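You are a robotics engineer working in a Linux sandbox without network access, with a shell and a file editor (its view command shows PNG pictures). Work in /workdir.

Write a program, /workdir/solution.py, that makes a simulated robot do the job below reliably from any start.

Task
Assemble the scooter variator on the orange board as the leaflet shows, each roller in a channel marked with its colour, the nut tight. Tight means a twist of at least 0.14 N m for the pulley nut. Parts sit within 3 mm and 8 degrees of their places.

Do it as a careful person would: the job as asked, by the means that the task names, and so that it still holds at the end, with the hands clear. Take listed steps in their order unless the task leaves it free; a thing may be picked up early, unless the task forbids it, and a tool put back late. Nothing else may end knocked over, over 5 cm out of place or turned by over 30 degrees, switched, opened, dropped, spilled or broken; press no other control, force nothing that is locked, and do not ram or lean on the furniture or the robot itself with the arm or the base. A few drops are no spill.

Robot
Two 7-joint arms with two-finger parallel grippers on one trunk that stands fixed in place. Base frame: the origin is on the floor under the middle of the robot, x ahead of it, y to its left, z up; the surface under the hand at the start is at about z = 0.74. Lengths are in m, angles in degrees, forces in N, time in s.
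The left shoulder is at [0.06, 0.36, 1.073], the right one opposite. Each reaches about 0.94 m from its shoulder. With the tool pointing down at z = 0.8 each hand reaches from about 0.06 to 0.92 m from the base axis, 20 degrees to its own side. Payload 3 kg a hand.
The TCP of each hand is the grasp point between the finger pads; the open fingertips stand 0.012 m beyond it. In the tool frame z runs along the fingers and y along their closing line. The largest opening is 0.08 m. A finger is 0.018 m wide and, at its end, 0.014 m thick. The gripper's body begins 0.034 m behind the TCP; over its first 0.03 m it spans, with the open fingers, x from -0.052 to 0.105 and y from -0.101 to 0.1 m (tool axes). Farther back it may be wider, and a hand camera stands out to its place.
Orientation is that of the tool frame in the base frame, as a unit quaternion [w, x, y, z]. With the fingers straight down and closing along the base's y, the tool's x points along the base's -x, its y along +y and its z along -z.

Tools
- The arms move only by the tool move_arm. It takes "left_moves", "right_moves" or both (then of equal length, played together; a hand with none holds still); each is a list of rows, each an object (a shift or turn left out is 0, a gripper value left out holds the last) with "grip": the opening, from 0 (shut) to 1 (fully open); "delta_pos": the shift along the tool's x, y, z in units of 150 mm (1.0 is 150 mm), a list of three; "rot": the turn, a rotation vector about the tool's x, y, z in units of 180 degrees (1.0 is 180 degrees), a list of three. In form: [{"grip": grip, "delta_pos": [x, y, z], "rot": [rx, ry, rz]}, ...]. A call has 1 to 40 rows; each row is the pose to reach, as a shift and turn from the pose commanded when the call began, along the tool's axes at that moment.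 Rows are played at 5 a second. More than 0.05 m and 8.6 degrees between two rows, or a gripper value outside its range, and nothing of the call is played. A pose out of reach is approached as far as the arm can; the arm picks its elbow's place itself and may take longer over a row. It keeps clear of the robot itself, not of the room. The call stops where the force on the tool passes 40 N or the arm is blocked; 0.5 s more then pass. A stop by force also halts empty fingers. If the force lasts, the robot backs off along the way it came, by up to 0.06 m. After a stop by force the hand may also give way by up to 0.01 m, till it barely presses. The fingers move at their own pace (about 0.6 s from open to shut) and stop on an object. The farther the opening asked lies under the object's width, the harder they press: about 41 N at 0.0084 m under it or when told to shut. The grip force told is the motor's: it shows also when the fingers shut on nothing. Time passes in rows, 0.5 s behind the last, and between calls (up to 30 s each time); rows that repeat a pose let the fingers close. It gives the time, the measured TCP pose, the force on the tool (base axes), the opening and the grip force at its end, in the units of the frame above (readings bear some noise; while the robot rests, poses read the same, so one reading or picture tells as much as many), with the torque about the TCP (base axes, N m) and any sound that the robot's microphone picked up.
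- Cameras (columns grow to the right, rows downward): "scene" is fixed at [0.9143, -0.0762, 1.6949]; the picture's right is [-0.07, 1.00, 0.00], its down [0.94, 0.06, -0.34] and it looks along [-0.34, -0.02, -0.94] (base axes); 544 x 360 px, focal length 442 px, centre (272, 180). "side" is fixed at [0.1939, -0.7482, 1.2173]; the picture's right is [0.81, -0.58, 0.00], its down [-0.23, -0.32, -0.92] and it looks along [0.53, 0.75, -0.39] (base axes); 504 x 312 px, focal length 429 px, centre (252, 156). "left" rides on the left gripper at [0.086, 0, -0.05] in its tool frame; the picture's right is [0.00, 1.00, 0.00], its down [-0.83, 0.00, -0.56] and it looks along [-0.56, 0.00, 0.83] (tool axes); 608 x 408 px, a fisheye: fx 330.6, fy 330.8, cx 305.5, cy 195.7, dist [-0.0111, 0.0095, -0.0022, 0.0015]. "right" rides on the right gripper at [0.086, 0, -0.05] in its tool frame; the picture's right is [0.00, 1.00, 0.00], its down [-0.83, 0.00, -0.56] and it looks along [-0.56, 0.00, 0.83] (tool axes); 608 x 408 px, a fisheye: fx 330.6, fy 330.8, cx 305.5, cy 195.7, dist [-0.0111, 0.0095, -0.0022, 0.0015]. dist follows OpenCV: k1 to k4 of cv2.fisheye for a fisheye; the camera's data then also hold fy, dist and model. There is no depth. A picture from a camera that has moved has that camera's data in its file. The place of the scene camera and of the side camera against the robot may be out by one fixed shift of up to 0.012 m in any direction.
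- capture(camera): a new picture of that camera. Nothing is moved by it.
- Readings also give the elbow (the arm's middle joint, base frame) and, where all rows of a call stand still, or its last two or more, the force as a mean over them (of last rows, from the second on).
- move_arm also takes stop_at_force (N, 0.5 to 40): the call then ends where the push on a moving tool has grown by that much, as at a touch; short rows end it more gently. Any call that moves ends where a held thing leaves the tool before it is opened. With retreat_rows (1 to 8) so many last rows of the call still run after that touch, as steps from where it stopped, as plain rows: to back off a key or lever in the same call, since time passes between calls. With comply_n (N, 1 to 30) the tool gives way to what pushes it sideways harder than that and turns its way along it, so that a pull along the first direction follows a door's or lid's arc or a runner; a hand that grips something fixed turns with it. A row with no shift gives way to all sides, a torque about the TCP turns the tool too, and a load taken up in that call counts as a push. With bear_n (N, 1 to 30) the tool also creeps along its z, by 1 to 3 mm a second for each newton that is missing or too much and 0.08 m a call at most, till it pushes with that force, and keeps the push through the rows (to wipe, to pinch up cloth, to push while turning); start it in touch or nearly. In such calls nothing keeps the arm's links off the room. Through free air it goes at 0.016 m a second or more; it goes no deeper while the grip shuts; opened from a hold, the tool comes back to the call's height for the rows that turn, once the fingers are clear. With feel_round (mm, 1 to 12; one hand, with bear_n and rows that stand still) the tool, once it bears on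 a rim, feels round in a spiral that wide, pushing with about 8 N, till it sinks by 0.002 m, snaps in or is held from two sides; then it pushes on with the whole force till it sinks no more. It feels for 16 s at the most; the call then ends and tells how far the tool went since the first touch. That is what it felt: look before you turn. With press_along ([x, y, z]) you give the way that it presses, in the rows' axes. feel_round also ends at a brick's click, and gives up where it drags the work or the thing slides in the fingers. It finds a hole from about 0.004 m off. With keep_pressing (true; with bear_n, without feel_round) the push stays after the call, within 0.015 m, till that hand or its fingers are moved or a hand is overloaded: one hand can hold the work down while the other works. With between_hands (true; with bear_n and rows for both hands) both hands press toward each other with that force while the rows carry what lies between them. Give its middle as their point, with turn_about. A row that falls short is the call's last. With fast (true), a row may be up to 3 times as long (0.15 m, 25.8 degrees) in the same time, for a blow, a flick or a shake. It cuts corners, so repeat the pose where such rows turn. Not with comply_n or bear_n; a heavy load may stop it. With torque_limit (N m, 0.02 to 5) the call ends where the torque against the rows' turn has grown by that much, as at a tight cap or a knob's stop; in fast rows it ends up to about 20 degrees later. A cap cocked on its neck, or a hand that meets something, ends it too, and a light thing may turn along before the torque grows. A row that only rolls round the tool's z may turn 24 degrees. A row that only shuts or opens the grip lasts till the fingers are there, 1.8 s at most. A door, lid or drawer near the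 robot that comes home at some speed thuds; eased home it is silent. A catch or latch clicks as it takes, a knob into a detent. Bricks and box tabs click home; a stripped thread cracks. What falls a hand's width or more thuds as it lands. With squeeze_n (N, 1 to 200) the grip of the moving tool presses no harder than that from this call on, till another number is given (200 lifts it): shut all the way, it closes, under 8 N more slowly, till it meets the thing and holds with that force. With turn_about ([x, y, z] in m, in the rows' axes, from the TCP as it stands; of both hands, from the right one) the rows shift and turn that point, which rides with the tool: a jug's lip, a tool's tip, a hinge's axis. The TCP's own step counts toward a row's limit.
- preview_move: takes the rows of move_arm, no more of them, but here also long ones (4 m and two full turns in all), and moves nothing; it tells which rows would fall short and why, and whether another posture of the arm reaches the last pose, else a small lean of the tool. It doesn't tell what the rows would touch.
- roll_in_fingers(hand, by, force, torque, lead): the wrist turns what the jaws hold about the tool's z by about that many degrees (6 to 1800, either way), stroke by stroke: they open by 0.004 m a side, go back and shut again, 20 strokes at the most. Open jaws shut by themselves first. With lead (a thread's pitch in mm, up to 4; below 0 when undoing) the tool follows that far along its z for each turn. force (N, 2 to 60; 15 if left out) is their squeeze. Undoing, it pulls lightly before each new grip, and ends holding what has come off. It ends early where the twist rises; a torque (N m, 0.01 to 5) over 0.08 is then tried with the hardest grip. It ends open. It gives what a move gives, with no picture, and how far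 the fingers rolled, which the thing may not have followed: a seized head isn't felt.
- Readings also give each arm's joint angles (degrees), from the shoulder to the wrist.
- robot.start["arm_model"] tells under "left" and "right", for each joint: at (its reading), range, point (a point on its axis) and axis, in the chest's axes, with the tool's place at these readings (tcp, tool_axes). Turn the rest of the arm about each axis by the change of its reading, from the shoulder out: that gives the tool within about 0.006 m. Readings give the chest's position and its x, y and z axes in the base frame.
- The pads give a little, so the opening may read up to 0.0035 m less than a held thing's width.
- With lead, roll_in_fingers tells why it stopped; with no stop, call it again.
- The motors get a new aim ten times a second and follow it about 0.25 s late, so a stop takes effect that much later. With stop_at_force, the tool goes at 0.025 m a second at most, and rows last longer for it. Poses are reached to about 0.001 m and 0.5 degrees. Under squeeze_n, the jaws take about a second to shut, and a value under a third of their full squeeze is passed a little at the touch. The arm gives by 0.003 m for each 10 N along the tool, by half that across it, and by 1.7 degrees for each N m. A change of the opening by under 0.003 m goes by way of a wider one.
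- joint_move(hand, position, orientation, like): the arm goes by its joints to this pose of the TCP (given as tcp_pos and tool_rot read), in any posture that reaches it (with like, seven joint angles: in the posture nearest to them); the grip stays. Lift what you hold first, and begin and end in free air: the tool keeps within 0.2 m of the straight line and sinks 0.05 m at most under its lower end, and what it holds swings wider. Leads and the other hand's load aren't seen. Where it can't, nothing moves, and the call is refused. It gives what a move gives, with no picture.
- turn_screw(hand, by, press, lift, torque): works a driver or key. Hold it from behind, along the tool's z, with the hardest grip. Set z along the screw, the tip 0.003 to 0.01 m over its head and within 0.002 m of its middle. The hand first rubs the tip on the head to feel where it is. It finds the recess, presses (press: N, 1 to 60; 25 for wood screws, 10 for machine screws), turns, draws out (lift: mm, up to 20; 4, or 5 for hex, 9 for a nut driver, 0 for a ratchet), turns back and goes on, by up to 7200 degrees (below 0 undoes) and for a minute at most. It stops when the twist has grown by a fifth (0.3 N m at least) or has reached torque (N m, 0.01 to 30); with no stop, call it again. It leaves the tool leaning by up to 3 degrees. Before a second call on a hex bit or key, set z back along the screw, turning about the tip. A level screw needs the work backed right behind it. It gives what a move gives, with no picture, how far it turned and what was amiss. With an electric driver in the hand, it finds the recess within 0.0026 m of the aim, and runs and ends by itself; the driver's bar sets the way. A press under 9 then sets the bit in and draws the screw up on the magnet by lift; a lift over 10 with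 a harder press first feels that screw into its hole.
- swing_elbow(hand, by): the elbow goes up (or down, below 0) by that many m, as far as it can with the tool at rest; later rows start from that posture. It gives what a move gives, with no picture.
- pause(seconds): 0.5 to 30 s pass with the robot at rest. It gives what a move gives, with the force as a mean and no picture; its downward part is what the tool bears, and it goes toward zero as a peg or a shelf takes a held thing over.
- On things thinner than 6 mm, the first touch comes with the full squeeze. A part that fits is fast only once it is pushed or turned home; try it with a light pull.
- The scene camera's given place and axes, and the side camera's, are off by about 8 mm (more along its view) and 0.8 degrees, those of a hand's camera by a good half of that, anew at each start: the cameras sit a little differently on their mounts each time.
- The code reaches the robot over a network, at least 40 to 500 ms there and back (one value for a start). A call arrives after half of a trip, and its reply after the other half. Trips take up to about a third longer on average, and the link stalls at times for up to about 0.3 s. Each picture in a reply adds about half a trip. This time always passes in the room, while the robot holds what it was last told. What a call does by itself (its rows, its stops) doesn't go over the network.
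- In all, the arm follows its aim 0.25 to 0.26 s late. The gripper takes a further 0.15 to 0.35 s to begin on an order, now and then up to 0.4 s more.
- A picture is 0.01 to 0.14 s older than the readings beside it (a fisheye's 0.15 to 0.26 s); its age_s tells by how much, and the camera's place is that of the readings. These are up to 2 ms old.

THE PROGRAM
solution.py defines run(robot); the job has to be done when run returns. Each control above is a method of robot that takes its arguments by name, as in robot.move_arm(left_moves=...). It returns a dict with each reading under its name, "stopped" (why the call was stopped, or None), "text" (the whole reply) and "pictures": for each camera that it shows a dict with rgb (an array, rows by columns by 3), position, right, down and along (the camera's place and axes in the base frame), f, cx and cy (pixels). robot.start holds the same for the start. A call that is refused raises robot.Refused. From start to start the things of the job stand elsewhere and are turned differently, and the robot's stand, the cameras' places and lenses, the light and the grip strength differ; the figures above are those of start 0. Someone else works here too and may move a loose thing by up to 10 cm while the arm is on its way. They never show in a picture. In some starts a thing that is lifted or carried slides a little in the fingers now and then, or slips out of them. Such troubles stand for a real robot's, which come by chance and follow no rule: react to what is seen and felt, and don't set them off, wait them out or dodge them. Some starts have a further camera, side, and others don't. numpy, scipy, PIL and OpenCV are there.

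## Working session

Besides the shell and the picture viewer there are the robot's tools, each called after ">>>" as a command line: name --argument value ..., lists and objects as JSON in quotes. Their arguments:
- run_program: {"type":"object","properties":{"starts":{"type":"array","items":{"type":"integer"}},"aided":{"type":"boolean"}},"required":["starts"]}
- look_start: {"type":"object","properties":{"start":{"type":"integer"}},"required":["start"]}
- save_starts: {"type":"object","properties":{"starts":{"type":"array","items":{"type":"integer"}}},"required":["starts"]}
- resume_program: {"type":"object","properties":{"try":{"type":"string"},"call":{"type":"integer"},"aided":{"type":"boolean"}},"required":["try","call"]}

Start 0 reads:
time: 0.0
left_tcp_pos: [0.562, 0.1507, 1.0894]
left_tool_rot: [0.0, 0.0, 1.0, 0.0]
left_contact_force: [0.6, -0.4, -0.7]
left_moment: [0.01, 0.04, -0.02]
left_finger_gap: 0.08
left_grasp_force: 0.1
left_joint angles: [18.0, -1.4, 4.6, 117.5, 0.1, 63.9, 22.5]
left_elbow: [0.1288, 0.3304, 1.3908]
right_tcp_pos: [0.5621, -0.3057, 1.1139]
right_tool_rot: [0.0, 0.0, 1.0, 0.0]
right_contact_force: [0.3, -0.3, -0.5]
right_moment: [0.0, 0.03, 0.04]
right_finger_gap: 0.0801
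right_grasp_force: 0.2
right_joint angles: [1.9, -9.1, 4.1, 122.5, 0.7, 66.6, 5.6]
right_elbow: [0.0906, -0.3543, 1.3991]
chest position: [-0.0001, -0.0002, 1.0732]
chest axes: [[1.0, 0.0, 0.0], [0.0, 1.0, 0.0], [0.0, 0.0, 1.0]]
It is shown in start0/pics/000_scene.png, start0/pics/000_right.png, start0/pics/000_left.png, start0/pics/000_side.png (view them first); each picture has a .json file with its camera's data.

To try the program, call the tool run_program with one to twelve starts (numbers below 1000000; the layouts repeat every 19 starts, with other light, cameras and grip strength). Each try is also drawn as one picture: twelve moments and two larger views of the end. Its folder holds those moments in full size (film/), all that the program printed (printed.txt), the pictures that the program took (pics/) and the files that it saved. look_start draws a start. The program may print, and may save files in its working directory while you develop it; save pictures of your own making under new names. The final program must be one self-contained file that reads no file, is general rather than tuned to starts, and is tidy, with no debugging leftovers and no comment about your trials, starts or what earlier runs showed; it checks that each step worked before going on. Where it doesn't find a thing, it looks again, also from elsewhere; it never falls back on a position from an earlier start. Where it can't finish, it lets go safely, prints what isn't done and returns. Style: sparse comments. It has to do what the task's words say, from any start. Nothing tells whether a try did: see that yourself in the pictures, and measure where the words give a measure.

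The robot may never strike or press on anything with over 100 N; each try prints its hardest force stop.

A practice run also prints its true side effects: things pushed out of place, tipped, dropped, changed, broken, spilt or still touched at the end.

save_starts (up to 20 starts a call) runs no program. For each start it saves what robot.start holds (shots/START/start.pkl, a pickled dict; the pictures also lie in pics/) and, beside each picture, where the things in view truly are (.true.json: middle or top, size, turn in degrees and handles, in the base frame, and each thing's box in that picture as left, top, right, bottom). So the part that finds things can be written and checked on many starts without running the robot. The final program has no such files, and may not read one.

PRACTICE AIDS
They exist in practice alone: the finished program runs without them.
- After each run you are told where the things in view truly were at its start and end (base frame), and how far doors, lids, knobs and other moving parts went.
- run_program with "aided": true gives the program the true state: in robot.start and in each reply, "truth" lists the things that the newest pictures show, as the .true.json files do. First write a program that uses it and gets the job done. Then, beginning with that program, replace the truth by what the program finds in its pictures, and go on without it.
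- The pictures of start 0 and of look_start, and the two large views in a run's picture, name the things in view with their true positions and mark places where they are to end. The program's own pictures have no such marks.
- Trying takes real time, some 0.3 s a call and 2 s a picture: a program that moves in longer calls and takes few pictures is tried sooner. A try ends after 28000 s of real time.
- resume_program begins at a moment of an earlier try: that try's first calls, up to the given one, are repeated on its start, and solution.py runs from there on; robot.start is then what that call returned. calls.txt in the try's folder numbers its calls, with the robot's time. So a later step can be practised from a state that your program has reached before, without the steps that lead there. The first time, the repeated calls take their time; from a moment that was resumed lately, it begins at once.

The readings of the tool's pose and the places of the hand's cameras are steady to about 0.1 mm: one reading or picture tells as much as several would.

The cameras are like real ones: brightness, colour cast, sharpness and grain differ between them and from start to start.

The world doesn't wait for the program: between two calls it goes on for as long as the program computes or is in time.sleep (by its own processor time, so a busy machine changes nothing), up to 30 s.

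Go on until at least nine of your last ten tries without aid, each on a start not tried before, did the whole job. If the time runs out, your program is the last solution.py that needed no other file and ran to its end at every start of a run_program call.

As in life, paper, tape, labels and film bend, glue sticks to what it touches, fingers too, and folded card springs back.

```bash
cd /workdir; ls -laR . | head -60; nproc; free -g; python3 -c "import cv2, numpy, scipy; print(cv2.__version__, numpy.__version__, scipy.__version__)"
```

```text
.:
total 16
drwxr-xr-x  4 agent agent 4096 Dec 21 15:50 .
drwxr-xr-x 22 root  root  4096 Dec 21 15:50 ..
drwxr-xr-x  2 agent agent 4096 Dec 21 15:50 pics
drwxr-xr-x  3 agent agent 4096 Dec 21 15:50 start0

./pics:
total 8
drwxr-xr-x 2 agent agent 4096 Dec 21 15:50 .
drwxr-xr-x 4 agent agent 4096 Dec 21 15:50 ..

./start0:
total 12
drwxr-xr-x 3 agent agent 4096 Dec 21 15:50 .
drwxr-xr-x 4 agent agent 4096 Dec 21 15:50 ..
drwxr-xr-x 2 agent agent 4096 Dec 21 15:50 pics

./start0/pics:
total 1240
drwxr-xr-x 2 agent agent   4096 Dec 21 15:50 .
drwxr-xr-x 3 agent agent   4096 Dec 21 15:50 ..
-rw-r--r-- 1 agent agent    271 Jan  1  1970 000_left.json
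-rw-r--r-- 1 agent agent 335029 Jan  1  1970 000_left.png
-rw-r--r-- 1 agent agent    270 Jan  1  1970 000_right.json
-rw-r--r-- 1 agent agent 362645 Jan  1  1970 000_right.png
-rw-r--r-- 1 agent agent    199 Jan  1  1970 000_scene.json
-rw-r--r-- 1 agent agent 284963 Jan  1  1970 000_scene.png
-rw-r--r-- 1 agent agent    199 Jan  1  1970 000_side.json
-rw-r--r-- 1 agent agent 257337 Jan  1  1970 000_side.png
2
               total        used        free      shared  buff/cache   available
Mem:               3           0           3           0           0           3
Swap:              0           0           0
4.12.0 2.3.5 1.16.1
```

View /workdir/start0/pics/000_scene.png

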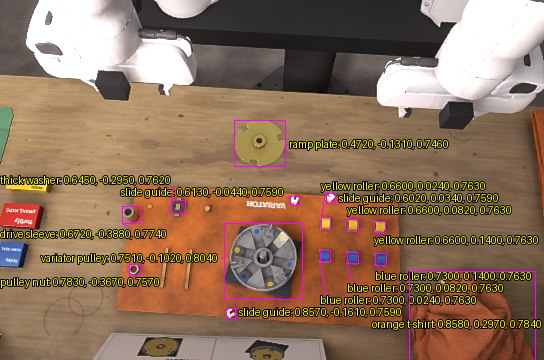

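View /workdir/start0/pics/000_right.png

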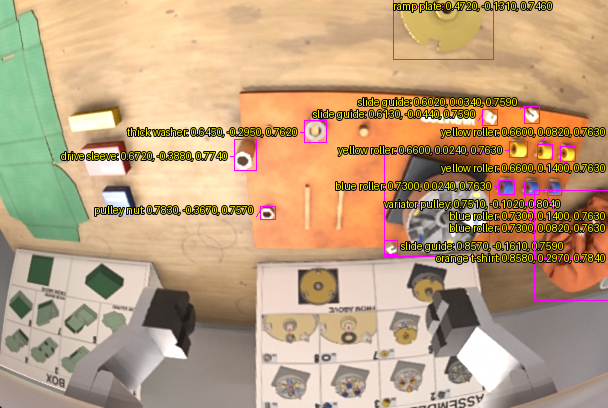

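View /workdir/start0/pics/000_left.png

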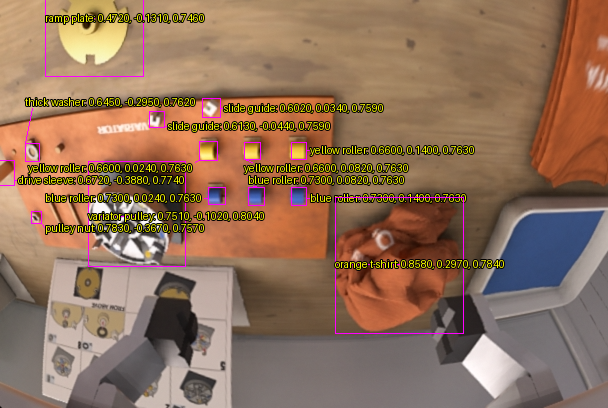

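View /workdir/start0/pics/000_side.png

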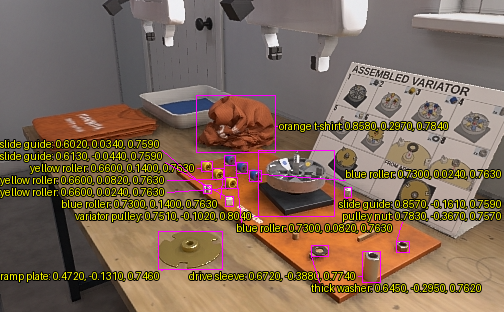

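>>> save_starts --starts '[0,1,2,3,4,5,6,7,8,9,10,11,12,13,14,15,16,17,18]'

```text
shots/0: start.pkl, pics/000_scene.true.json, pics/000_right.true.json, pics/000_left.true.json, pics/000_side.true.json
shots/1: start.pkl, pics/000_scene.true.json, pics/000_right.true.json, pics/000_left.true.json, pics/000_side.true.json
shots/2: start.pkl, pics/000_scene.true.json, pics/000_right.true.json, pics/000_left.true.json, pics/000_side.true.json
shots/3: start.pkl, pics/000_scene.true.json, pics/000_right.true.json, pics/000_left.true.json, pics/000_side.true.json
shots/4: start.pkl, pics/000_scene.true.json, pics/000_right.true.json, pics/000_left.true.json, pics/000_side.true.json
shots/5: start.pkl, pics/000_scene.true.json, pics/000_right.true.json, pics/000_left.true.json, pics/000_side.true.json
shots/6: start.pkl, pics/000_scene.true.json, pics/000_right.true.json, pics/000_left.true.json, pics/000_side.true.json
shots/7: start.pkl, pics/000_scene.true.json, pics/000_right.true.json, pics/000_left.true.json, pics/000_side.true.json
shots/8: start.pkl, pics/000_scene.true.json, pics/000_right.true.json, pics/000_left.true.json, pics/000_side.true.json
shots/9: start.pkl, pics/000_scene.true.json, pics/000_right.true.json, pics/000_left.true.json, pics/000_side.true.json
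shots/10: start.pkl, pics/000_scene.true.json, pics/000_right.true.json, pics/000_left.true.json, pics/000_side.true.json
shots/11: start.pkl, pics/000_scene.true.json, pics/000_right.true.json, pics/000_left.true.json, pics/000_side.true.json
shots/12: start.pkl, pics/000_scene.true.json, pics/000_right.true.json, pics/000_left.true.json, pics/000_side.true.json
shots/13: start.pkl, pics/000_scene.true.json, pics/000_right.true.json, pics/000_left.true.json, pics/000_side.true.json
shots/14: start.pkl, pics/000_scene.true.json, pics/000_right.true.json, pics/000_left.true.json, pics/000_side.true.json
shots/15: start.pkl, pics/000_scene.true.json, pics/000_right.true.json, pics/000_left.true.json, pics/000_side.true.json
shots/16: start.pkl, pics/000_scene.true.json, pics/000_right.true.json, pics/000_left.true.json, pics/000_side.true.json
shots/17: start.pkl, pics/000_scene.true.json, pics/000_right.true.json, pics/000_left.true.json, pics/000_side.true.json
shots/18: start.pkl, pics/000_scene.true.json, pics/000_right.true.json, pics/000_left.true.json, pics/000_side.true.json
```

```bash
cd /workdir; cat start0/pics/*.json; ls -R shots | head -40
```

```text
{"position": [0.4762, 0.1497, 1.1401], "right": [0.0002, 1.0, 0.0014], "down": [0.8267, -0.001, 0.5628], "along": [0.5628, 0.0011, -0.8267], "f": 330.6, "cx": 305.5, "cy": 195.7, "fy": 330.8, "dist": [-0.0111, 0.0095, -0.0022, 0.0015], "model": "fisheye", "age_s": 0.245}{"position": [0.4747, -0.3058, 1.1648], "right": [0.0, 1.0, 0.0014], "down": [0.8266, -0.0008, 0.5628], "along": [0.5628, 0.0012, -0.8266], "f": 330.6, "cx": 305.5, "cy": 195.7, "fy": 330.8, "dist": [-0.0111, 0.0095, -0.0022, 0.0015], "model": "fisheye", "age_s": 0.212}{"position": [0.9143, -0.0762, 1.6949], "right": [-0.0663, 0.9978, 0.0], "down":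 [0.9393, 0.0624, -0.3374], "along": [-0.3366, -0.0224, -0.9414], "f": 441.7, "cx": 272.0, "cy": 180.0, "age_s": 0.098}{"position": [0.1939, -0.7482, 1.2173], "right": [0.8141, -0.5807, 0.0], "down": [-0.2267, -0.3178, -0.9207], "along": [0.5346, 0.7495, -0.3904], "f": 428.6, "cx": 252.0, "cy": 156.0, "age_s": 0.088}shots:
0
1
10
11
12
13
14
15
16
17
18
2
3
4
5
6
7
8
9

shots/0:
pics
start.pkl

shots/0/pics:
000_left.json
000_left.png
000_left.true.json
000_right.json
000_right.png
000_right.true.json
000_scene.json
000_scene.png
000_scene.true.json
000_side.json
000_side.png
000_side.true.json

shots/1:
```

```bash
cd /workdir; cat shots/0/pics/000_scene.true.json; echo; python3 -c "
import pickle
d=pickle.load(open('shots/0/start.pkl','rb'))
for k,v in d.items():
    if k=='pictures':
        for c,p in v.items(): print(c,{a:(b if a!='rgb' else b.shape) for a,b in p.items()})
    else: print(k,repr(v))
"
python3 -c "
from PIL import Image
for c in ['scene','right','left','side']:
    im=Image.open(f'shots/0/pics/000_{c}.png'); im.resize((im.width*3,im.height*3),Image.LANCZOS).save(f'pics/s0_{c}.png')
"
```

```text
{"time_s": 0.0, "things": [{"name": "variator pulley", "centre": [0.751, -0.102, 0.804], "size": [0.135, 0.13, 0.104], "yaw": -102.0, "tilt": 0, "foot_top_z": [0.752, 0.856], "box": [224, 223, 302, 299]}, {"name": "yellow roller", "centre": [0.66, 0.14, 0.763], "size": [0.023, 0.023, 0.018], "yaw": 180.0, "tilt": 90, "foot_top_z": [0.752, 0.775], "box": [374, 221, 385, 232]}, {"name": "blue roller", "centre": [0.73, 0.14, 0.763], "size": [0.023, 0.023, 0.018], "yaw": 180.0, "tilt": 90, "foot_top_z": [0.752, 0.775], "box": [375, 253, 386, 265]}, {"name": "yellow roller", "centre": [0.66, 0.082, 0.763], "size": [0.023, 0.023, 0.018], "yaw": 180.0, "tilt": 90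, "foot_top_z": [0.752, 0.775], "box": [347, 219, 358, 230]}, {"name": "blue roller", "centre": [0.73, 0.082, 0.763], "size": [0.023, 0.023, 0.018], "yaw": 180.0, "tilt": 90, "foot_top_z": [0.752, 0.775], "box": [347, 252, 358, 263]}, {"name": "yellow roller", "centre": [0.66, 0.024, 0.763], "size": [0.023, 0.023, 0.018], "yaw": 180.0, "tilt": 90, "foot_top_z": [0.752, 0.775], "box": [321, 217, 330, 229]}, {"name": "blue roller", "centre": [0.73, 0.024, 0.763], "size": [0.023, 0.023, 0.018], "yaw": 180.0, "tilt": 90, "foot_top_z": [0.752, 0.775], "box": [320, 250, 330, 261]}, {"name": "slide guide", "centre": [0.613, -0.044, 0.759], "size": [0.013, 0.015, 0.015], "yaw": 159.0, "tilt": 0, "foot_top_z": [0.752, 0.767], "box": [290, 196, 299, 205]}, {"name": "slide guide", "centre": [0.857, -0.161, 0.759], "size": [0.013, 0.015, 0.015], "yaw": 127.0, "tilt": 0, "foot_top_z": [0.752, 0.767], "box": [226, 308, 235, 318]}, {"name": "slide guide", "centre": [0.602, 0.034, 0.759], "size": [0.013, 0.015, 0.015], "yaw": -131.0, "tilt": 0, "foot_top_z": [0.752, 0.767], "box": [326, 193, 335, 203]}, {"name": "drive sleeve", "centre": [0.672, -0.388, 0.774], "size": [0.024, 0.024, 0.044], "yaw": -177.0, "tilt": 0, "foot_top_z": [0.752, 0.796], "box": [122, 206, 140, 223]}, {"name": "ramp plate", "centre": [0.472, -0.131, 0.746], "size": [0.118, 0.117, 0.013], "yaw": -161.0, "tilt": 0, "foot_top_z": [0.74, 0.753], "box": [234, 120, 285, 166]}, {"name": "thick washer", "centre": [0.645, -0.295, 0.762], "size": [0.029, 0.029, 0.003], "yaw": -90.0, "tilt": 0, "foot_top_z": [0.761, 0.764], "box": [171, 200, 185, 213]}, {"name": "pulley nut", "centre": [0.783, -0.367, 0.757], "size": [0.022, 0.019, 0.011], "yaw": 146.0, "tilt": 0, "foot_top_z": [0.752, 0.763], "box": [129, 264, 140, 275]},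 {"name": "orange t-shirt", "centre": [0.858, 0.297, 0.784], "corners": [[0.774, 0.398, 0.742], [0.795, 0.222, 0.801], [0.948, 0.226, 0.743], [0.923, 0.445, 0.747]], "top_z": 0.884, "box": [409, 271, 535, 360]}]}
stopped None
text 'time: 0.0\nleft_tcp_pos: [0.562, 0.1507, 1.0894]\nleft_tool_rot: [0.0, 0.0, 1.0, 0.0]\nleft_contact_force: [0.6, -0.4, -0.7]\nleft_moment: [0.01, 0.04, -0.02]\nleft_finger_gap: 0.08\nleft_grasp_force: 0.1\nleft_joint angles: [18.0, -1.4, 4.6, 117.5, 0.1, 63.9, 22.5]\nleft_elbow: [0.1288, 0.3304, 1.3908]\nright_tcp_pos: [0.5621, -0.3057, 1.1139]\nright_tool_rot: [0.0, 0.0, 1.0, 0.0]\nright_contact_force: [0.3, -0.3, -0.5]\nright_moment: [0.0, 0.03, 0.04]\nright_finger_gap: 0.0801\nright_grasp_force: 0.2\nright_joint angles: [1.9, -9.1, 4.1, 122.5, 0.7, 66.6, 5.6]\nright_elbow: [0.0906, -0.3543, 1.3991]\nchest position: [-0.0001, -0.0002, 1.0732]\nchest axes: [[1.0, 0.0, 0.0], [0.0, 1.0, 0.0], [0.0, 0.0, 1.0]]'
time 0.0
left_tcp_pos [0.562, 0.1507, 1.0894]
left_tool_rot [0.0, 0.0, 1.0, 0.0]
left_contact_force [0.6, -0.4, -0.7]
left_moment [0.01, 0.04, -0.02]
left_finger_gap 0.08
left_grasp_force 0.1
left_joint angles [18.0, -1.4, 4.6, 117.5, 0.1, 63.9, 22.5]
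left_elbow [0.1288, 0.3304, 1.3908]
right_tcp_pos [0.5621, -0.3057, 1.1139]
right_tool_rot [0.0, 0.0, 1.0, 0.0]
right_contact_force [0.3, -0.3, -0.5]
right_moment [0.0, 0.03, 0.04]
right_finger_gap 0.0801
right_grasp_force 0.2
right_joint angles [1.9, -9.1, 4.1, 122.5, 0.7, 66.6, 5.6]
right_elbow [0.0906, -0.3543, 1.3991]
chest position [-0.0001, -0.0002, 1.0732]
chest axes [[1.0, 0.0, 0.0], [0.0, 1.0, 0.0], [0.0, 0.0, 1.0]]
scene {'position': array([ 0.9143, -0.0762,  1.6949]), 'right': array([-0.0663,  0.9978,  0.    ]), 'down': array([ 0.9393,  0.0624, -0.3374]), 'along': array([-0.3366, -0.0224, -0.9414]), 'f': 441.7, 'cx': 272.0, 'cy': 180.0, 'age_s': 0.098, 'rgb': (360, 544, 3)}
right {'position': array([ 0.4747, -0.3058,  1.1648]), 'right': array([0.    , 1.    , 0.0014]), 'down': array([ 8.266e-01, -8.000e-04,  5.628e-01]), 'along': array([ 0.5628,  0.0012, -0.8266]), 'f': 330.6, 'cx': 305.5, 'cy': 195.7, 'fy': 330.8, 'dist': array([-0.0111,  0.0095, -0.0022,  0.0015]), 'model': 'fisheye', 'age_s': 0.212, 'rgb': (408, 608, 3)}
left {'position': array([0.4762, 0.1497, 1.1401]), 'right': array([2.0e-04, 1.0e+00, 1.4e-03]), 'down': array([ 0.8267, -0.001 ,  0.5628]), 'along': array([ 0.5628,  0.0011, -0.8267]), 'f': 330.6, 'cx': 305.5, 'cy': 195.7, 'fy': 330.8, 'dist': array([-0.0111,  0.0095, -0.0022,  0.0015]), 'model': 'fisheye', 'age_s': 0.245, 'rgb': (408, 608, 3)}
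side {'position': array([ 0.1939, -0.7482,  1.2173]), 'right': array([ 0.8141, -0.5807,  0.    ]), 'down': array([-0.2267, -0.3178, -0.9207]), 'along': array([ 0.5346,  0.7495, -0.3904]), 'f': 428.6, 'cx': 252.0, 'cy': 156.0, 'age_s': 0.088, 'rgb': (312, 504, 3)}
arm_model {'left': {'at': [18.03, -1.43, 4.57, 117.48, 0.12, 63.95, 22.54], 'range': [[-164.0, 164.0], [-99.0, 99.0], [-164.0, 164.0], [6.0, 174.0], [-164.0, 164.0], [-33.0, 179.0], [-209.0, 119.0]], 'point': [[0.06, 0.36, 0.0], [0.06, 0.36, 0.0], [0.0525, 0.3624, 0.3159], [0.1287, 0.3307, 0.3179], [0.4807, 0.1844, 0.2234], [0.4807, 0.1844, 0.2234], [0.562, 0.1507, 0.1164]], 'axis': [[0.0, 0.0, -1.0], [0.3095, 0.9509, 0.0], [0.0237, -0.0077, -0.9997], [0.3842, 0.9232, 0.002], [-0.8297, 0.3444, 0.4393], [0.3833, 0.9236, 0.0], [0.0001, -0.0001, 1.0]], 'slides': [False, False, False, False, False, False, False], 'tcp': [0.5619, 0.1507, 0.0164], 'tool_axes': [[-1.0, 0.0, 0.0001], [0.0, 1.0, 0.0001], [-0.0001, 0.0001, -1.0]]}, 'right': {'at': [1.86, -9.06, 4.1, 122.49, 0.7, 66.55, 5.63], 'range': [[-164.0, 164.0], [-99.0, 99.0], [-164.0, 164.0], [6.0, 174.0], [-164.0, 164.0], [-33.0, 179.0], [-209.0, 119.0]], 'point': [[0.06, -0.36, 0.0], [0.06, -0.36, 0.0], [0.0103, -0.3616, 0.3121], [0.0913, -0.3531, 0.325], [0.4745, -0.3143, 0.2479], [0.4745, -0.3143, 0.2479], [0.562, -0.3057, 0.1409]], 'axis': [[0.0, 0.0, 1.0], [-0.0324, 0.9995, 0.0], [-0.1574, -0.0051, 0.9875], [-0.1029, 0.9946, -0.0113], [0.913, 0.09, -0.3979], [-0.0981, 0.9952, 0.0], [0.0, 0.0, -1.0]], 'slides': [False, False, False, False, False, False, False], 'tcp': [0.562, -0.3057, 0.0409], 'tool_axes': [[-1.0, 0.0, 0.0], [0.0, 1.0, 0.0], [0.0, 0.0, -1.0]]}}
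```

View /workdir/pics/s0_side.png

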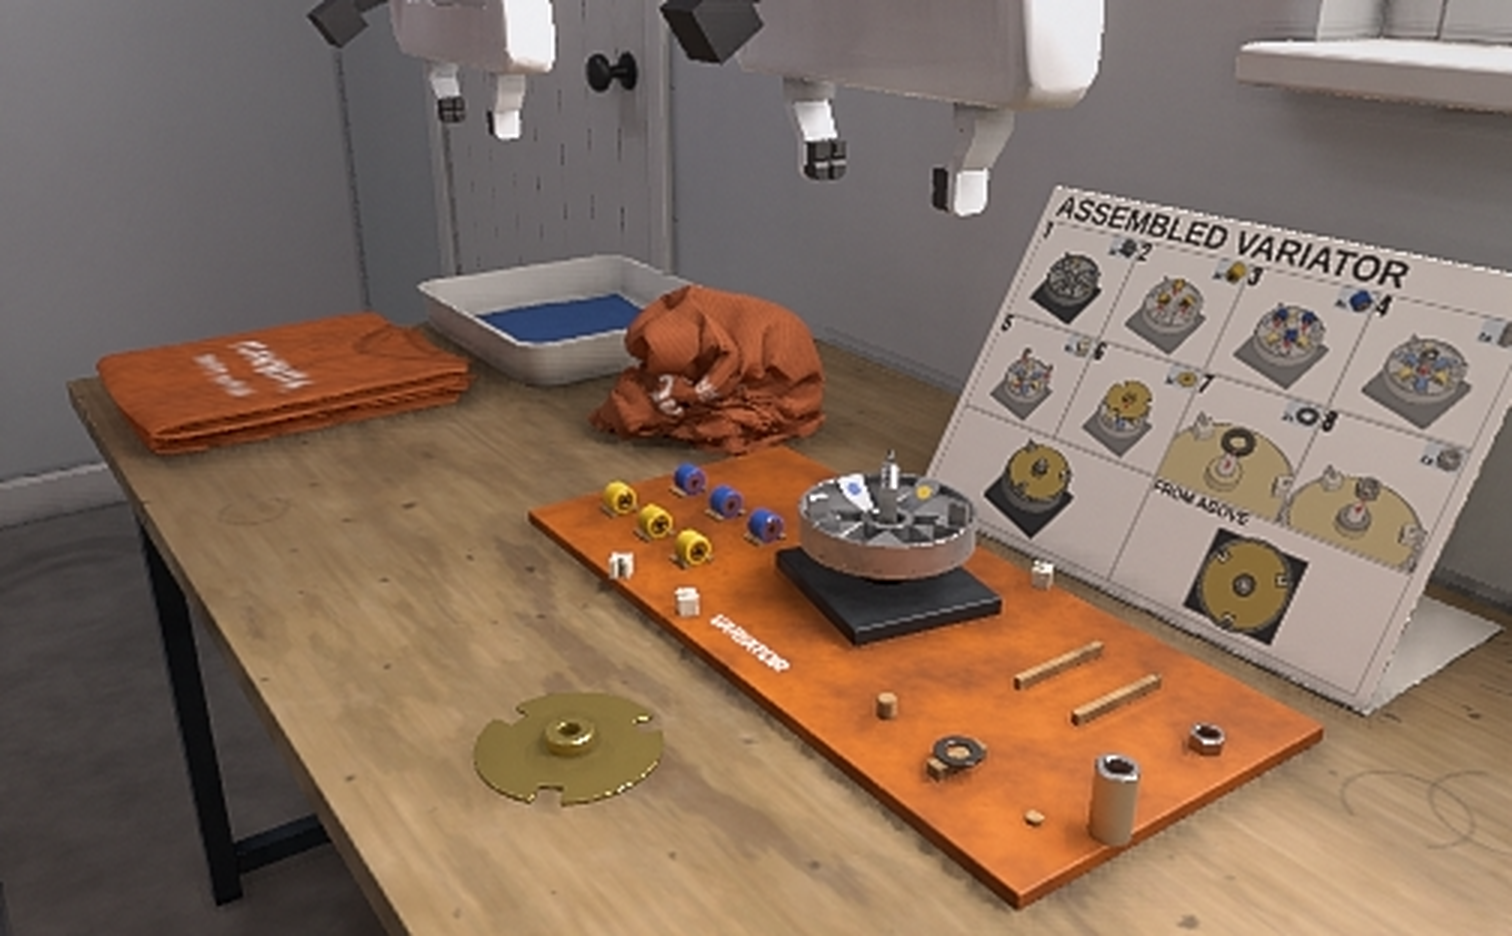

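View /workdir/pics/s0_scene.png

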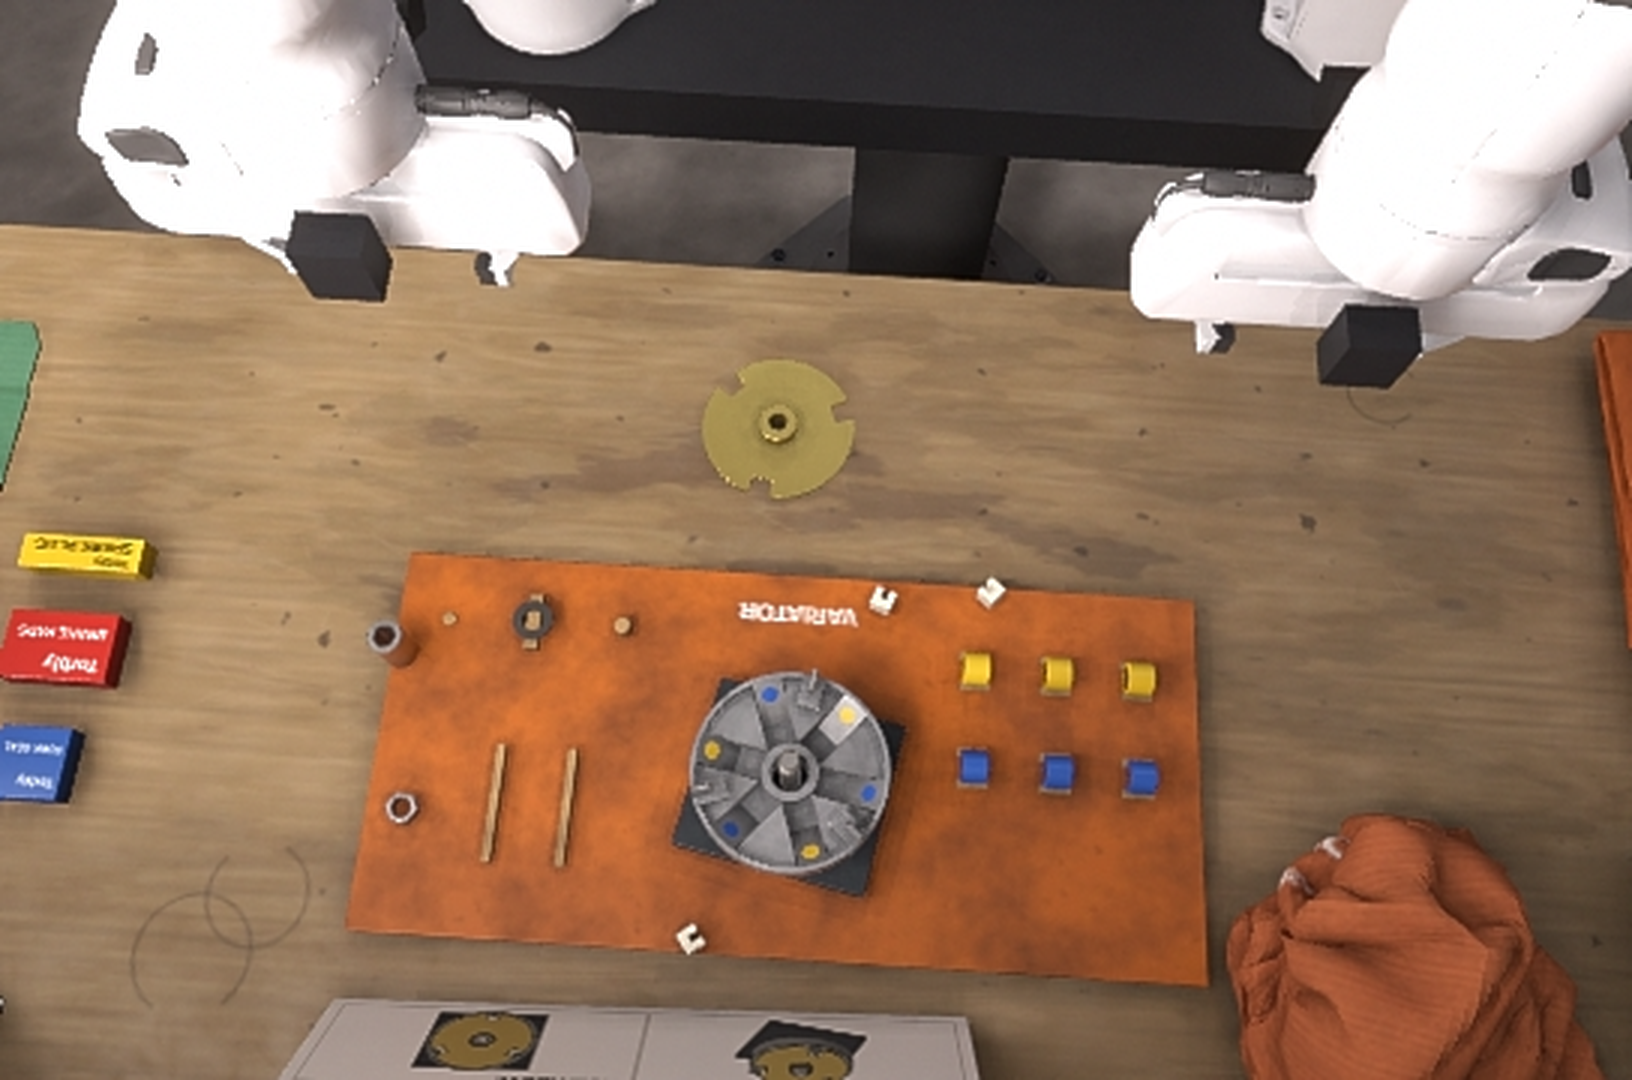

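```bash
cd /workdir; python3 -c "
from PIL import Image, ImageDraw
import json,glob
for part,(a,b) in enumerate([(0,9),(9,19)]):
    W=Image.new('RGB',(544*3,360*((b-a+2)//3)))
    for i in range(a,b):
        im=Image.open(f'shots/{i}/pics/000_scene.png'); ImageDraw.Draw(im).text((5,5),str(i),fill=(255,0,0))
        W.paste(im,(544*((i-a)%3),360*((i-a)//3)))
    W.save(f'pics/scenes{part}.png')
for i in range(19):
    T={}
    for f in sorted(glob.glob(f'shots/{i}/pics/*.true.json')):
        for t in json.load(open(f))['things']:
            T[(t['name'],tuple(t['centre']))]=t
    print('---',i, json.load(open(f'shots/{i}/pics/000_scene.json'))['position'])
    print('; '.join(f\"{k[0].split()[0][:6]} {k[1][0]:.3f},{k[1][1]:.3f},{k[1][2]:.3f} y{t.get('yaw',0):.0f}\"+(f\" t{t['tilt']}\" if t.get('tilt') not in (0,None) and 'roller' not in k[0] else '') for k,t in sorted(T.items())))
"
```

```text
--- 0 [0.9143, -0.0762, 1.6949]
blue 0.730,0.024,0.763 y180; blue 0.730,0.082,0.763 y180; blue 0.730,0.140,0.763 y180; drive 0.672,-0.388,0.774 y-177; orange 0.858,0.297,0.784 y0; pulley 0.783,-0.367,0.757 y146; ramp 0.472,-0.131,0.746 y-161; slide 0.602,0.034,0.759 y-131; slide 0.613,-0.044,0.759 y159; slide 0.857,-0.161,0.759 y127; thick 0.645,-0.295,0.762 y-90; variat 0.751,-0.102,0.804 y-102; yellow 0.660,0.024,0.763 y180; yellow 0.660,0.082,0.763 y180; yellow 0.660,0.140,0.763 y180
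--- 1 [0.6755, -0.0359, 1.7648]
blue 0.681,0.191,0.763 y-178; blue 0.683,0.134,0.763 y-178; blue 0.685,0.076,0.763 y-178; drive 0.588,-0.069,0.774 y-97; orange 0.690,-0.053,0.753 y-88; orange 0.808,0.348,0.784 y0; pulley 0.543,-0.386,0.745 y-103; ramp 0.741,-0.227,0.767 y-88; slide 0.510,0.160,0.747 y63; slide 0.649,0.069,0.759 y162; slide 0.660,0.283,0.747 y51; thick 0.612,-0.246,0.762 y-88; variat 0.731,-0.062,0.804 y47; yellow 0.611,0.189,0.763 y-178; yellow 0.613,0.131,0.763 y-178; yellow 0.615,0.073,0.763 y-178
--- 2 [0.3258, 0.11, 1.702]
blue 0.630,0.174,0.763 y-180; blue 0.630,0.232,0.763 y-180; blue 0.630,0.290,0.763 y-180; drive 0.453,0.178,0.762 y116; orange 0.630,0.045,0.753 y-90; orange 0.758,0.448,0.784 y0; pulley 0.592,-0.127,0.757 y-88; ramp 0.675,-0.130,0.767 y-90; slide 0.532,0.134,0.759 y9; slide 0.538,0.353,0.747 y89; slide 0.673,0.174,0.759 y-56; thick 0.545,-0.145,0.762 y-90; variat 0.648,0.056,0.804 y137; yellow 0.560,0.174,0.763 y-180; yellow 0.560,0.232,0.763 y-180; yellow 0.560,0.290,0.763 y-180
--- 3 [0.431, 0.5742, 1.3718]
blue 0.630,0.024,0.763 y180; blue 0.630,0.082,0.763 y180; blue 0.630,0.140,0.763 y180; drive 0.675,-0.355,0.774 y142; orange 0.630,-0.105,0.753 y-90; orange 0.758,0.297,0.784 y0; pulley 0.541,-0.455,0.745 y123; ramp 0.709,-0.085,0.758 y76; slide 0.472,0.054,0.747 y18; slide 0.486,0.138,0.747 y84; slide 0.753,-0.189,0.759 y-144; thick 0.545,-0.295,0.762 y-90; variat 0.534,-0.104,0.804 y-18; yellow 0.560,0.024,0.763 y180; yellow 0.560,0.082,0.763 y180; yellow 0.560,0.140,0.763 y-180
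--- 4 [0.4125, 0.1478, 1.7798]
blue 0.680,0.174,0.763 y180; blue 0.680,0.232,0.763 y180; blue 0.680,0.290,0.763 y180; drive 0.505,-0.180,0.762 y-157; orange 0.680,0.045,0.753 y-90; pulley 0.487,-0.090,0.745 y-107; ramp 0.732,-0.232,0.758 y128; slide 0.525,0.087,0.747 y-130; slide 0.536,0.317,0.747 y-89; slide 0.624,0.104,0.759 y-149; thick 0.595,-0.145,0.762 y-90; variat 0.743,0.001,0.804 y115; yellow 0.610,0.174,0.763 y180; yellow 0.610,0.232,0.763 y180; yellow 0.610,0.290,0.763 y180
--- 5 [0.4643, 0.016, 1.7753]
blue 0.731,0.024,0.763 y180; blue 0.731,0.082,0.763 y180; blue 0.731,0.140,0.763 y180; drive 0.819,-0.106,0.774 y-43; orange 0.730,-0.105,0.753 y-90; orange 0.858,0.297,0.784 y0; pulley 0.788,-0.380,0.757 y-56; ramp 0.775,-0.280,0.767 y-90; slide 0.751,0.177,0.759 y-99; slide 0.804,-0.066,0.759 y-117; slide 0.885,0.166,0.747 y-136; thick 0.645,-0.295,0.762 y-90; variat 0.561,-0.102,0.799 y60 t5; yellow 0.661,0.024,0.763 y180; yellow 0.661,0.082,0.763 y180; yellow 0.661,0.140,0.763 y180
--- 6 [0.8006, 0.0603, 1.751]
blue 0.686,0.082,0.763 y179; blue 0.687,0.140,0.763 y179; blue 0.687,0.198,0.763 y179; drive 0.614,-0.381,0.762 y-86; orange 0.684,-0.047,0.753 y-91; pulley 0.467,-0.265,0.745 y88; ramp 0.736,-0.310,0.758 y-70; slide 0.559,0.034,0.759 y-109; slide 0.590,-0.007,0.759 y90; slide 0.805,0.232,0.759 y65; thick 0.597,-0.236,0.762 y-91; variat 0.741,-0.086,0.804 y-141; yellow 0.616,0.083,0.763 y179; yellow 0.617,0.141,0.763 y179; yellow 0.617,0.199,0.763 y179
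--- 7 [0.3489, 0.0373, 1.7222]
blue 0.680,0.174,0.763 y-180; blue 0.680,0.232,0.763 y-180; blue 0.680,0.290,0.763 y-180; drive 0.763,0.171,0.774 y-44; orange 0.680,0.045,0.753 y-90; pulley 0.681,-0.237,0.757 y-168; ramp 0.424,-0.230,0.746 y-156; slide 0.625,0.139,0.759 y-1; slide 0.792,0.067,0.759 y2; slide 0.833,-0.056,0.747 y-97 t90; thick 0.595,-0.145,0.762 y-90; variat 0.702,0.034,0.804 y-88; yellow 0.610,0.174,0.763 y-180; yellow 0.610,0.232,0.763 y-180; yellow 0.610,0.290,0.763 y-180
--- 8 [0.3169, 0.0431, 1.7345]
blue 0.680,0.224,0.763 y-180; blue 0.680,0.282,0.763 y-180; blue 0.680,0.340,0.763 y-180; drive 0.517,-0.129,0.762 y58; orange 0.680,0.095,0.753 y-90; orange 0.808,0.498,0.784 y0; pulley 0.573,0.077,0.757 y150; ramp 0.725,-0.080,0.767 y-90; slide 0.548,0.032,0.759 y-134; slide 0.784,0.291,0.759 y-94; slide 0.831,0.391,0.747 y-19; thick 0.595,-0.095,0.762 y-90; variat 0.738,0.084,0.804 y-79; yellow 0.610,0.224,0.763 y-180; yellow 0.610,0.282,0.763 y-180; yellow 0.610,0.340,0.763 y-180
--- 9 [0.3337, 0.669, 1.351]
blue 0.681,0.124,0.763 y-180; blue 0.681,0.182,0.763 y-180; blue 0.681,0.240,0.763 y-180; drive 0.513,-0.280,0.752 y88 t90; orange 0.680,-0.005,0.753 y-90; orange 0.808,0.397,0.784 y0; pulley 0.665,-0.351,0.745 y-41; ramp 0.739,-0.087,0.758 y-148; slide 0.555,0.269,0.759 y36; slide 0.729,0.191,0.759 y-8; slide 0.789,0.238,0.759 y36; thick 0.595,-0.195,0.762 y-90; variat 0.553,0.027,0.802 y-177 t2; yellow 0.611,0.124,0.763 y-180; yellow 0.611,0.182,0.763 y-180; yellow 0.611,0.240,0.763 y-180
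--- 10 [0.4121, 0.0729, 1.7289]
blue 0.630,0.224,0.763 y180; blue 0.630,0.282,0.763 y180; blue 0.630,0.340,0.763 y180; drive 0.787,0.163,0.756 y-89 t77; orange 0.630,0.095,0.753 y-90; orange 0.758,0.497,0.784 y0; pulley 0.442,0.126,0.745 y131; ramp 0.675,-0.080,0.767 y-90; slide 0.606,0.438,0.747 y76; slide 0.753,0.102,0.759 y-23; slide 0.760,0.258,0.759 y-5; thick 0.545,-0.095,0.762 y-90; variat 0.630,0.095,0.804 y-90; yellow 0.560,0.224,0.763 y180; yellow 0.560,0.282,0.763 y180; yellow 0.560,0.340,0.763 y180
--- 11 [0.3702, -0.029, 1.6907]
blue 0.728,0.340,0.763 y-179; blue 0.729,0.282,0.763 y-179; blue 0.730,0.224,0.763 y-179; brake 0.685,-0.430,0.751 y-90; drive 0.595,0.244,0.774 y-18; pulley 0.618,0.127,0.757 y-108; ramp 0.684,-0.206,0.757 y98 t10; slide 0.676,0.184,0.759 y146; slide 0.787,-0.083,0.759 y164; slide 0.814,0.198,0.759 y-170; spark 0.615,-0.430,0.751 y-90; thick 0.648,-0.096,0.762 y-89; variat 0.731,0.095,0.804 y-89; yellow 0.658,0.339,0.763 y-179; yellow 0.659,0.281,0.763 y-179; yellow 0.660,0.223,0.763 y-179
--- 12 [0.2973, -0.0948, 1.7315]
blue 0.680,0.124,0.763 y0; blue 0.680,0.182,0.763 y0; blue 0.680,0.240,0.763 y0; drive 0.523,-0.310,0.762 y91; orange 0.680,-0.005,0.753 y-90; pulley 0.578,-0.007,0.757 y109; ramp 0.738,-0.276,0.758 y177; slide 0.560,0.239,0.759 y178; slide 0.644,-0.201,0.759 y74; slide 0.656,0.297,0.747 y114 t90; spark 0.565,-0.530,0.751 y-90; thick 0.595,-0.195,0.762 y-90; variat 0.689,-0.090,0.804 y-167; yellow 0.610,0.124,0.763 y0; yellow 0.610,0.182,0.763 y0; yellow 0.610,0.240,0.763 y0
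--- 13 [0.9397, 0.4919, 1.4282]
blue 0.680,0.124,0.763 y-180; blue 0.680,0.182,0.763 y-180; blue 0.680,0.240,0.763 y-180; drive 0.591,-0.354,0.762 y127; orange 0.680,-0.005,0.753 y-90; pulley 0.574,-0.284,0.757 y-38; ramp 0.478,0.001,0.746 y176; slide 0.621,-0.116,0.759 y119; slide 0.646,0.269,0.759 y56; slide 0.726,0.169,0.759 y-112; spark 0.565,-0.530,0.751 y-90; thick 0.595,-0.195,0.762 y-90; variat 0.757,0.022,0.804 y169; yellow 0.610,0.124,0.763 y-180; yellow 0.610,0.182,0.763 y-180; yellow 0.610,0.240,0.763 y-180
--- 14 [0.2335, 0.9201, 1.5889]
blue 0.730,0.174,0.763 y-180; blue 0.730,0.232,0.763 y-180; blue 0.730,0.290,0.763 y-180; drive 0.857,0.102,0.774 y-73; orange 0.730,0.045,0.753 y-90; pulley 0.494,-0.022,0.745 y-123; ramp 0.775,-0.130,0.767 y-90; slide 0.560,0.191,0.747 y109; slide 0.654,0.350,0.747 y-37; slide 0.815,0.110,0.759 y-80; spark 0.615,-0.480,0.751 y-90; thick 0.645,-0.145,0.762 y-90; variat 0.652,0.049,0.804 y18; yellow 0.660,0.174,0.763 y-180; yellow 0.660,0.232,0.763 y-180; yellow 0.660,0.290,0.763 y-180
--- 15 [0.5569, -0.1634, 1.788]
blue 0.730,0.074,0.763 y-180; blue 0.730,0.132,0.763 y-180; blue 0.730,0.190,0.763 y-180; drive 0.552,-0.305,0.762 y2; pulley 0.717,-0.184,0.757 y-152; ramp 0.770,-0.353,0.757 y110 t10; slide 0.769,0.083,0.759 y173; slide 0.842,0.122,0.759 y-16; slide 0.882,-0.059,0.747 y94; spark 0.615,-0.580,0.751 y-90; thick 0.645,-0.245,0.762 y-90; variat 0.592,-0.081,0.802 y147 t7; yellow 0.660,0.074,0.763 y-180; yellow 0.660,0.132,0.763 y-180; yellow 0.660,0.190,0.763 y-180
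--- 16 [0.4194, 0.7942, 1.3468]
blue 0.731,0.174,0.763 y180; blue 0.731,0.232,0.763 y180; blue 0.731,0.290,0.763 y180; drive 0.895,0.110,0.752 y-90 t90; orange 0.730,0.045,0.753 y-90; pulley 0.600,-0.045,0.757 y168; ramp 0.749,-0.026,0.758 y-179; slide 0.641,0.344,0.747 y-173; slide 0.680,0.075,0.759 y-160; slide 0.722,0.099,0.759 y137; spark 0.615,-0.480,0.751 y-90; thick 0.645,-0.145,0.762 y-90; variat 0.546,0.108,0.799 y-85 t7; yellow 0.661,0.174,0.763 y180; yellow 0.661,0.232,0.763 y180; yellow 0.661,0.290,0.763 y180
--- 17 [0.6487, 0.0099, 1.7737]
blue 0.631,0.024,0.763 y180; blue 0.631,0.082,0.763 y-180; blue 0.631,0.140,0.763 y-180; drive 0.609,-0.023,0.774 y176; orange 0.630,-0.105,0.753 y-90; orange 0.758,0.298,0.784 y0; pulley 0.663,-0.405,0.751 y-144 t47; ramp 0.658,-0.164,0.758 y-131; slide 0.558,0.176,0.759 y-41; slide 0.601,0.203,0.747 y-112 t90; slide 0.803,0.152,0.747 y-144; thick 0.545,-0.295,0.762 y-90; variat 0.452,-0.103,0.799 y-128 t5; yellow 0.561,0.024,0.763 y-180; yellow 0.561,0.082,0.763 y180; yellow 0.561,0.140,0.763 y-180
--- 18 [0.2905, -0.036, 1.75]
blue 0.630,0.124,0.763 y-180; blue 0.630,0.182,0.763 y-180; blue 0.630,0.240,0.763 y-180; drive 0.478,-0.099,0.762 y103; orange 0.758,0.398,0.784 y0; pulley 0.360,-0.310,0.745 y158; ramp 0.675,-0.180,0.767 y-90; slide 0.584,-0.174,0.759 y28; slide 0.601,0.315,0.747 y1; slide 0.786,0.254,0.747 y73; spark 0.515,-0.530,0.751 y-90; thick 0.545,-0.195,0.762 y-90; variat 0.704,0.011,0.804 y-80; yellow 0.560,0.124,0.763 y-180; yellow 0.560,0.182,0.763 y-180; yellow 0.560,0.240,0.763 y-180
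```

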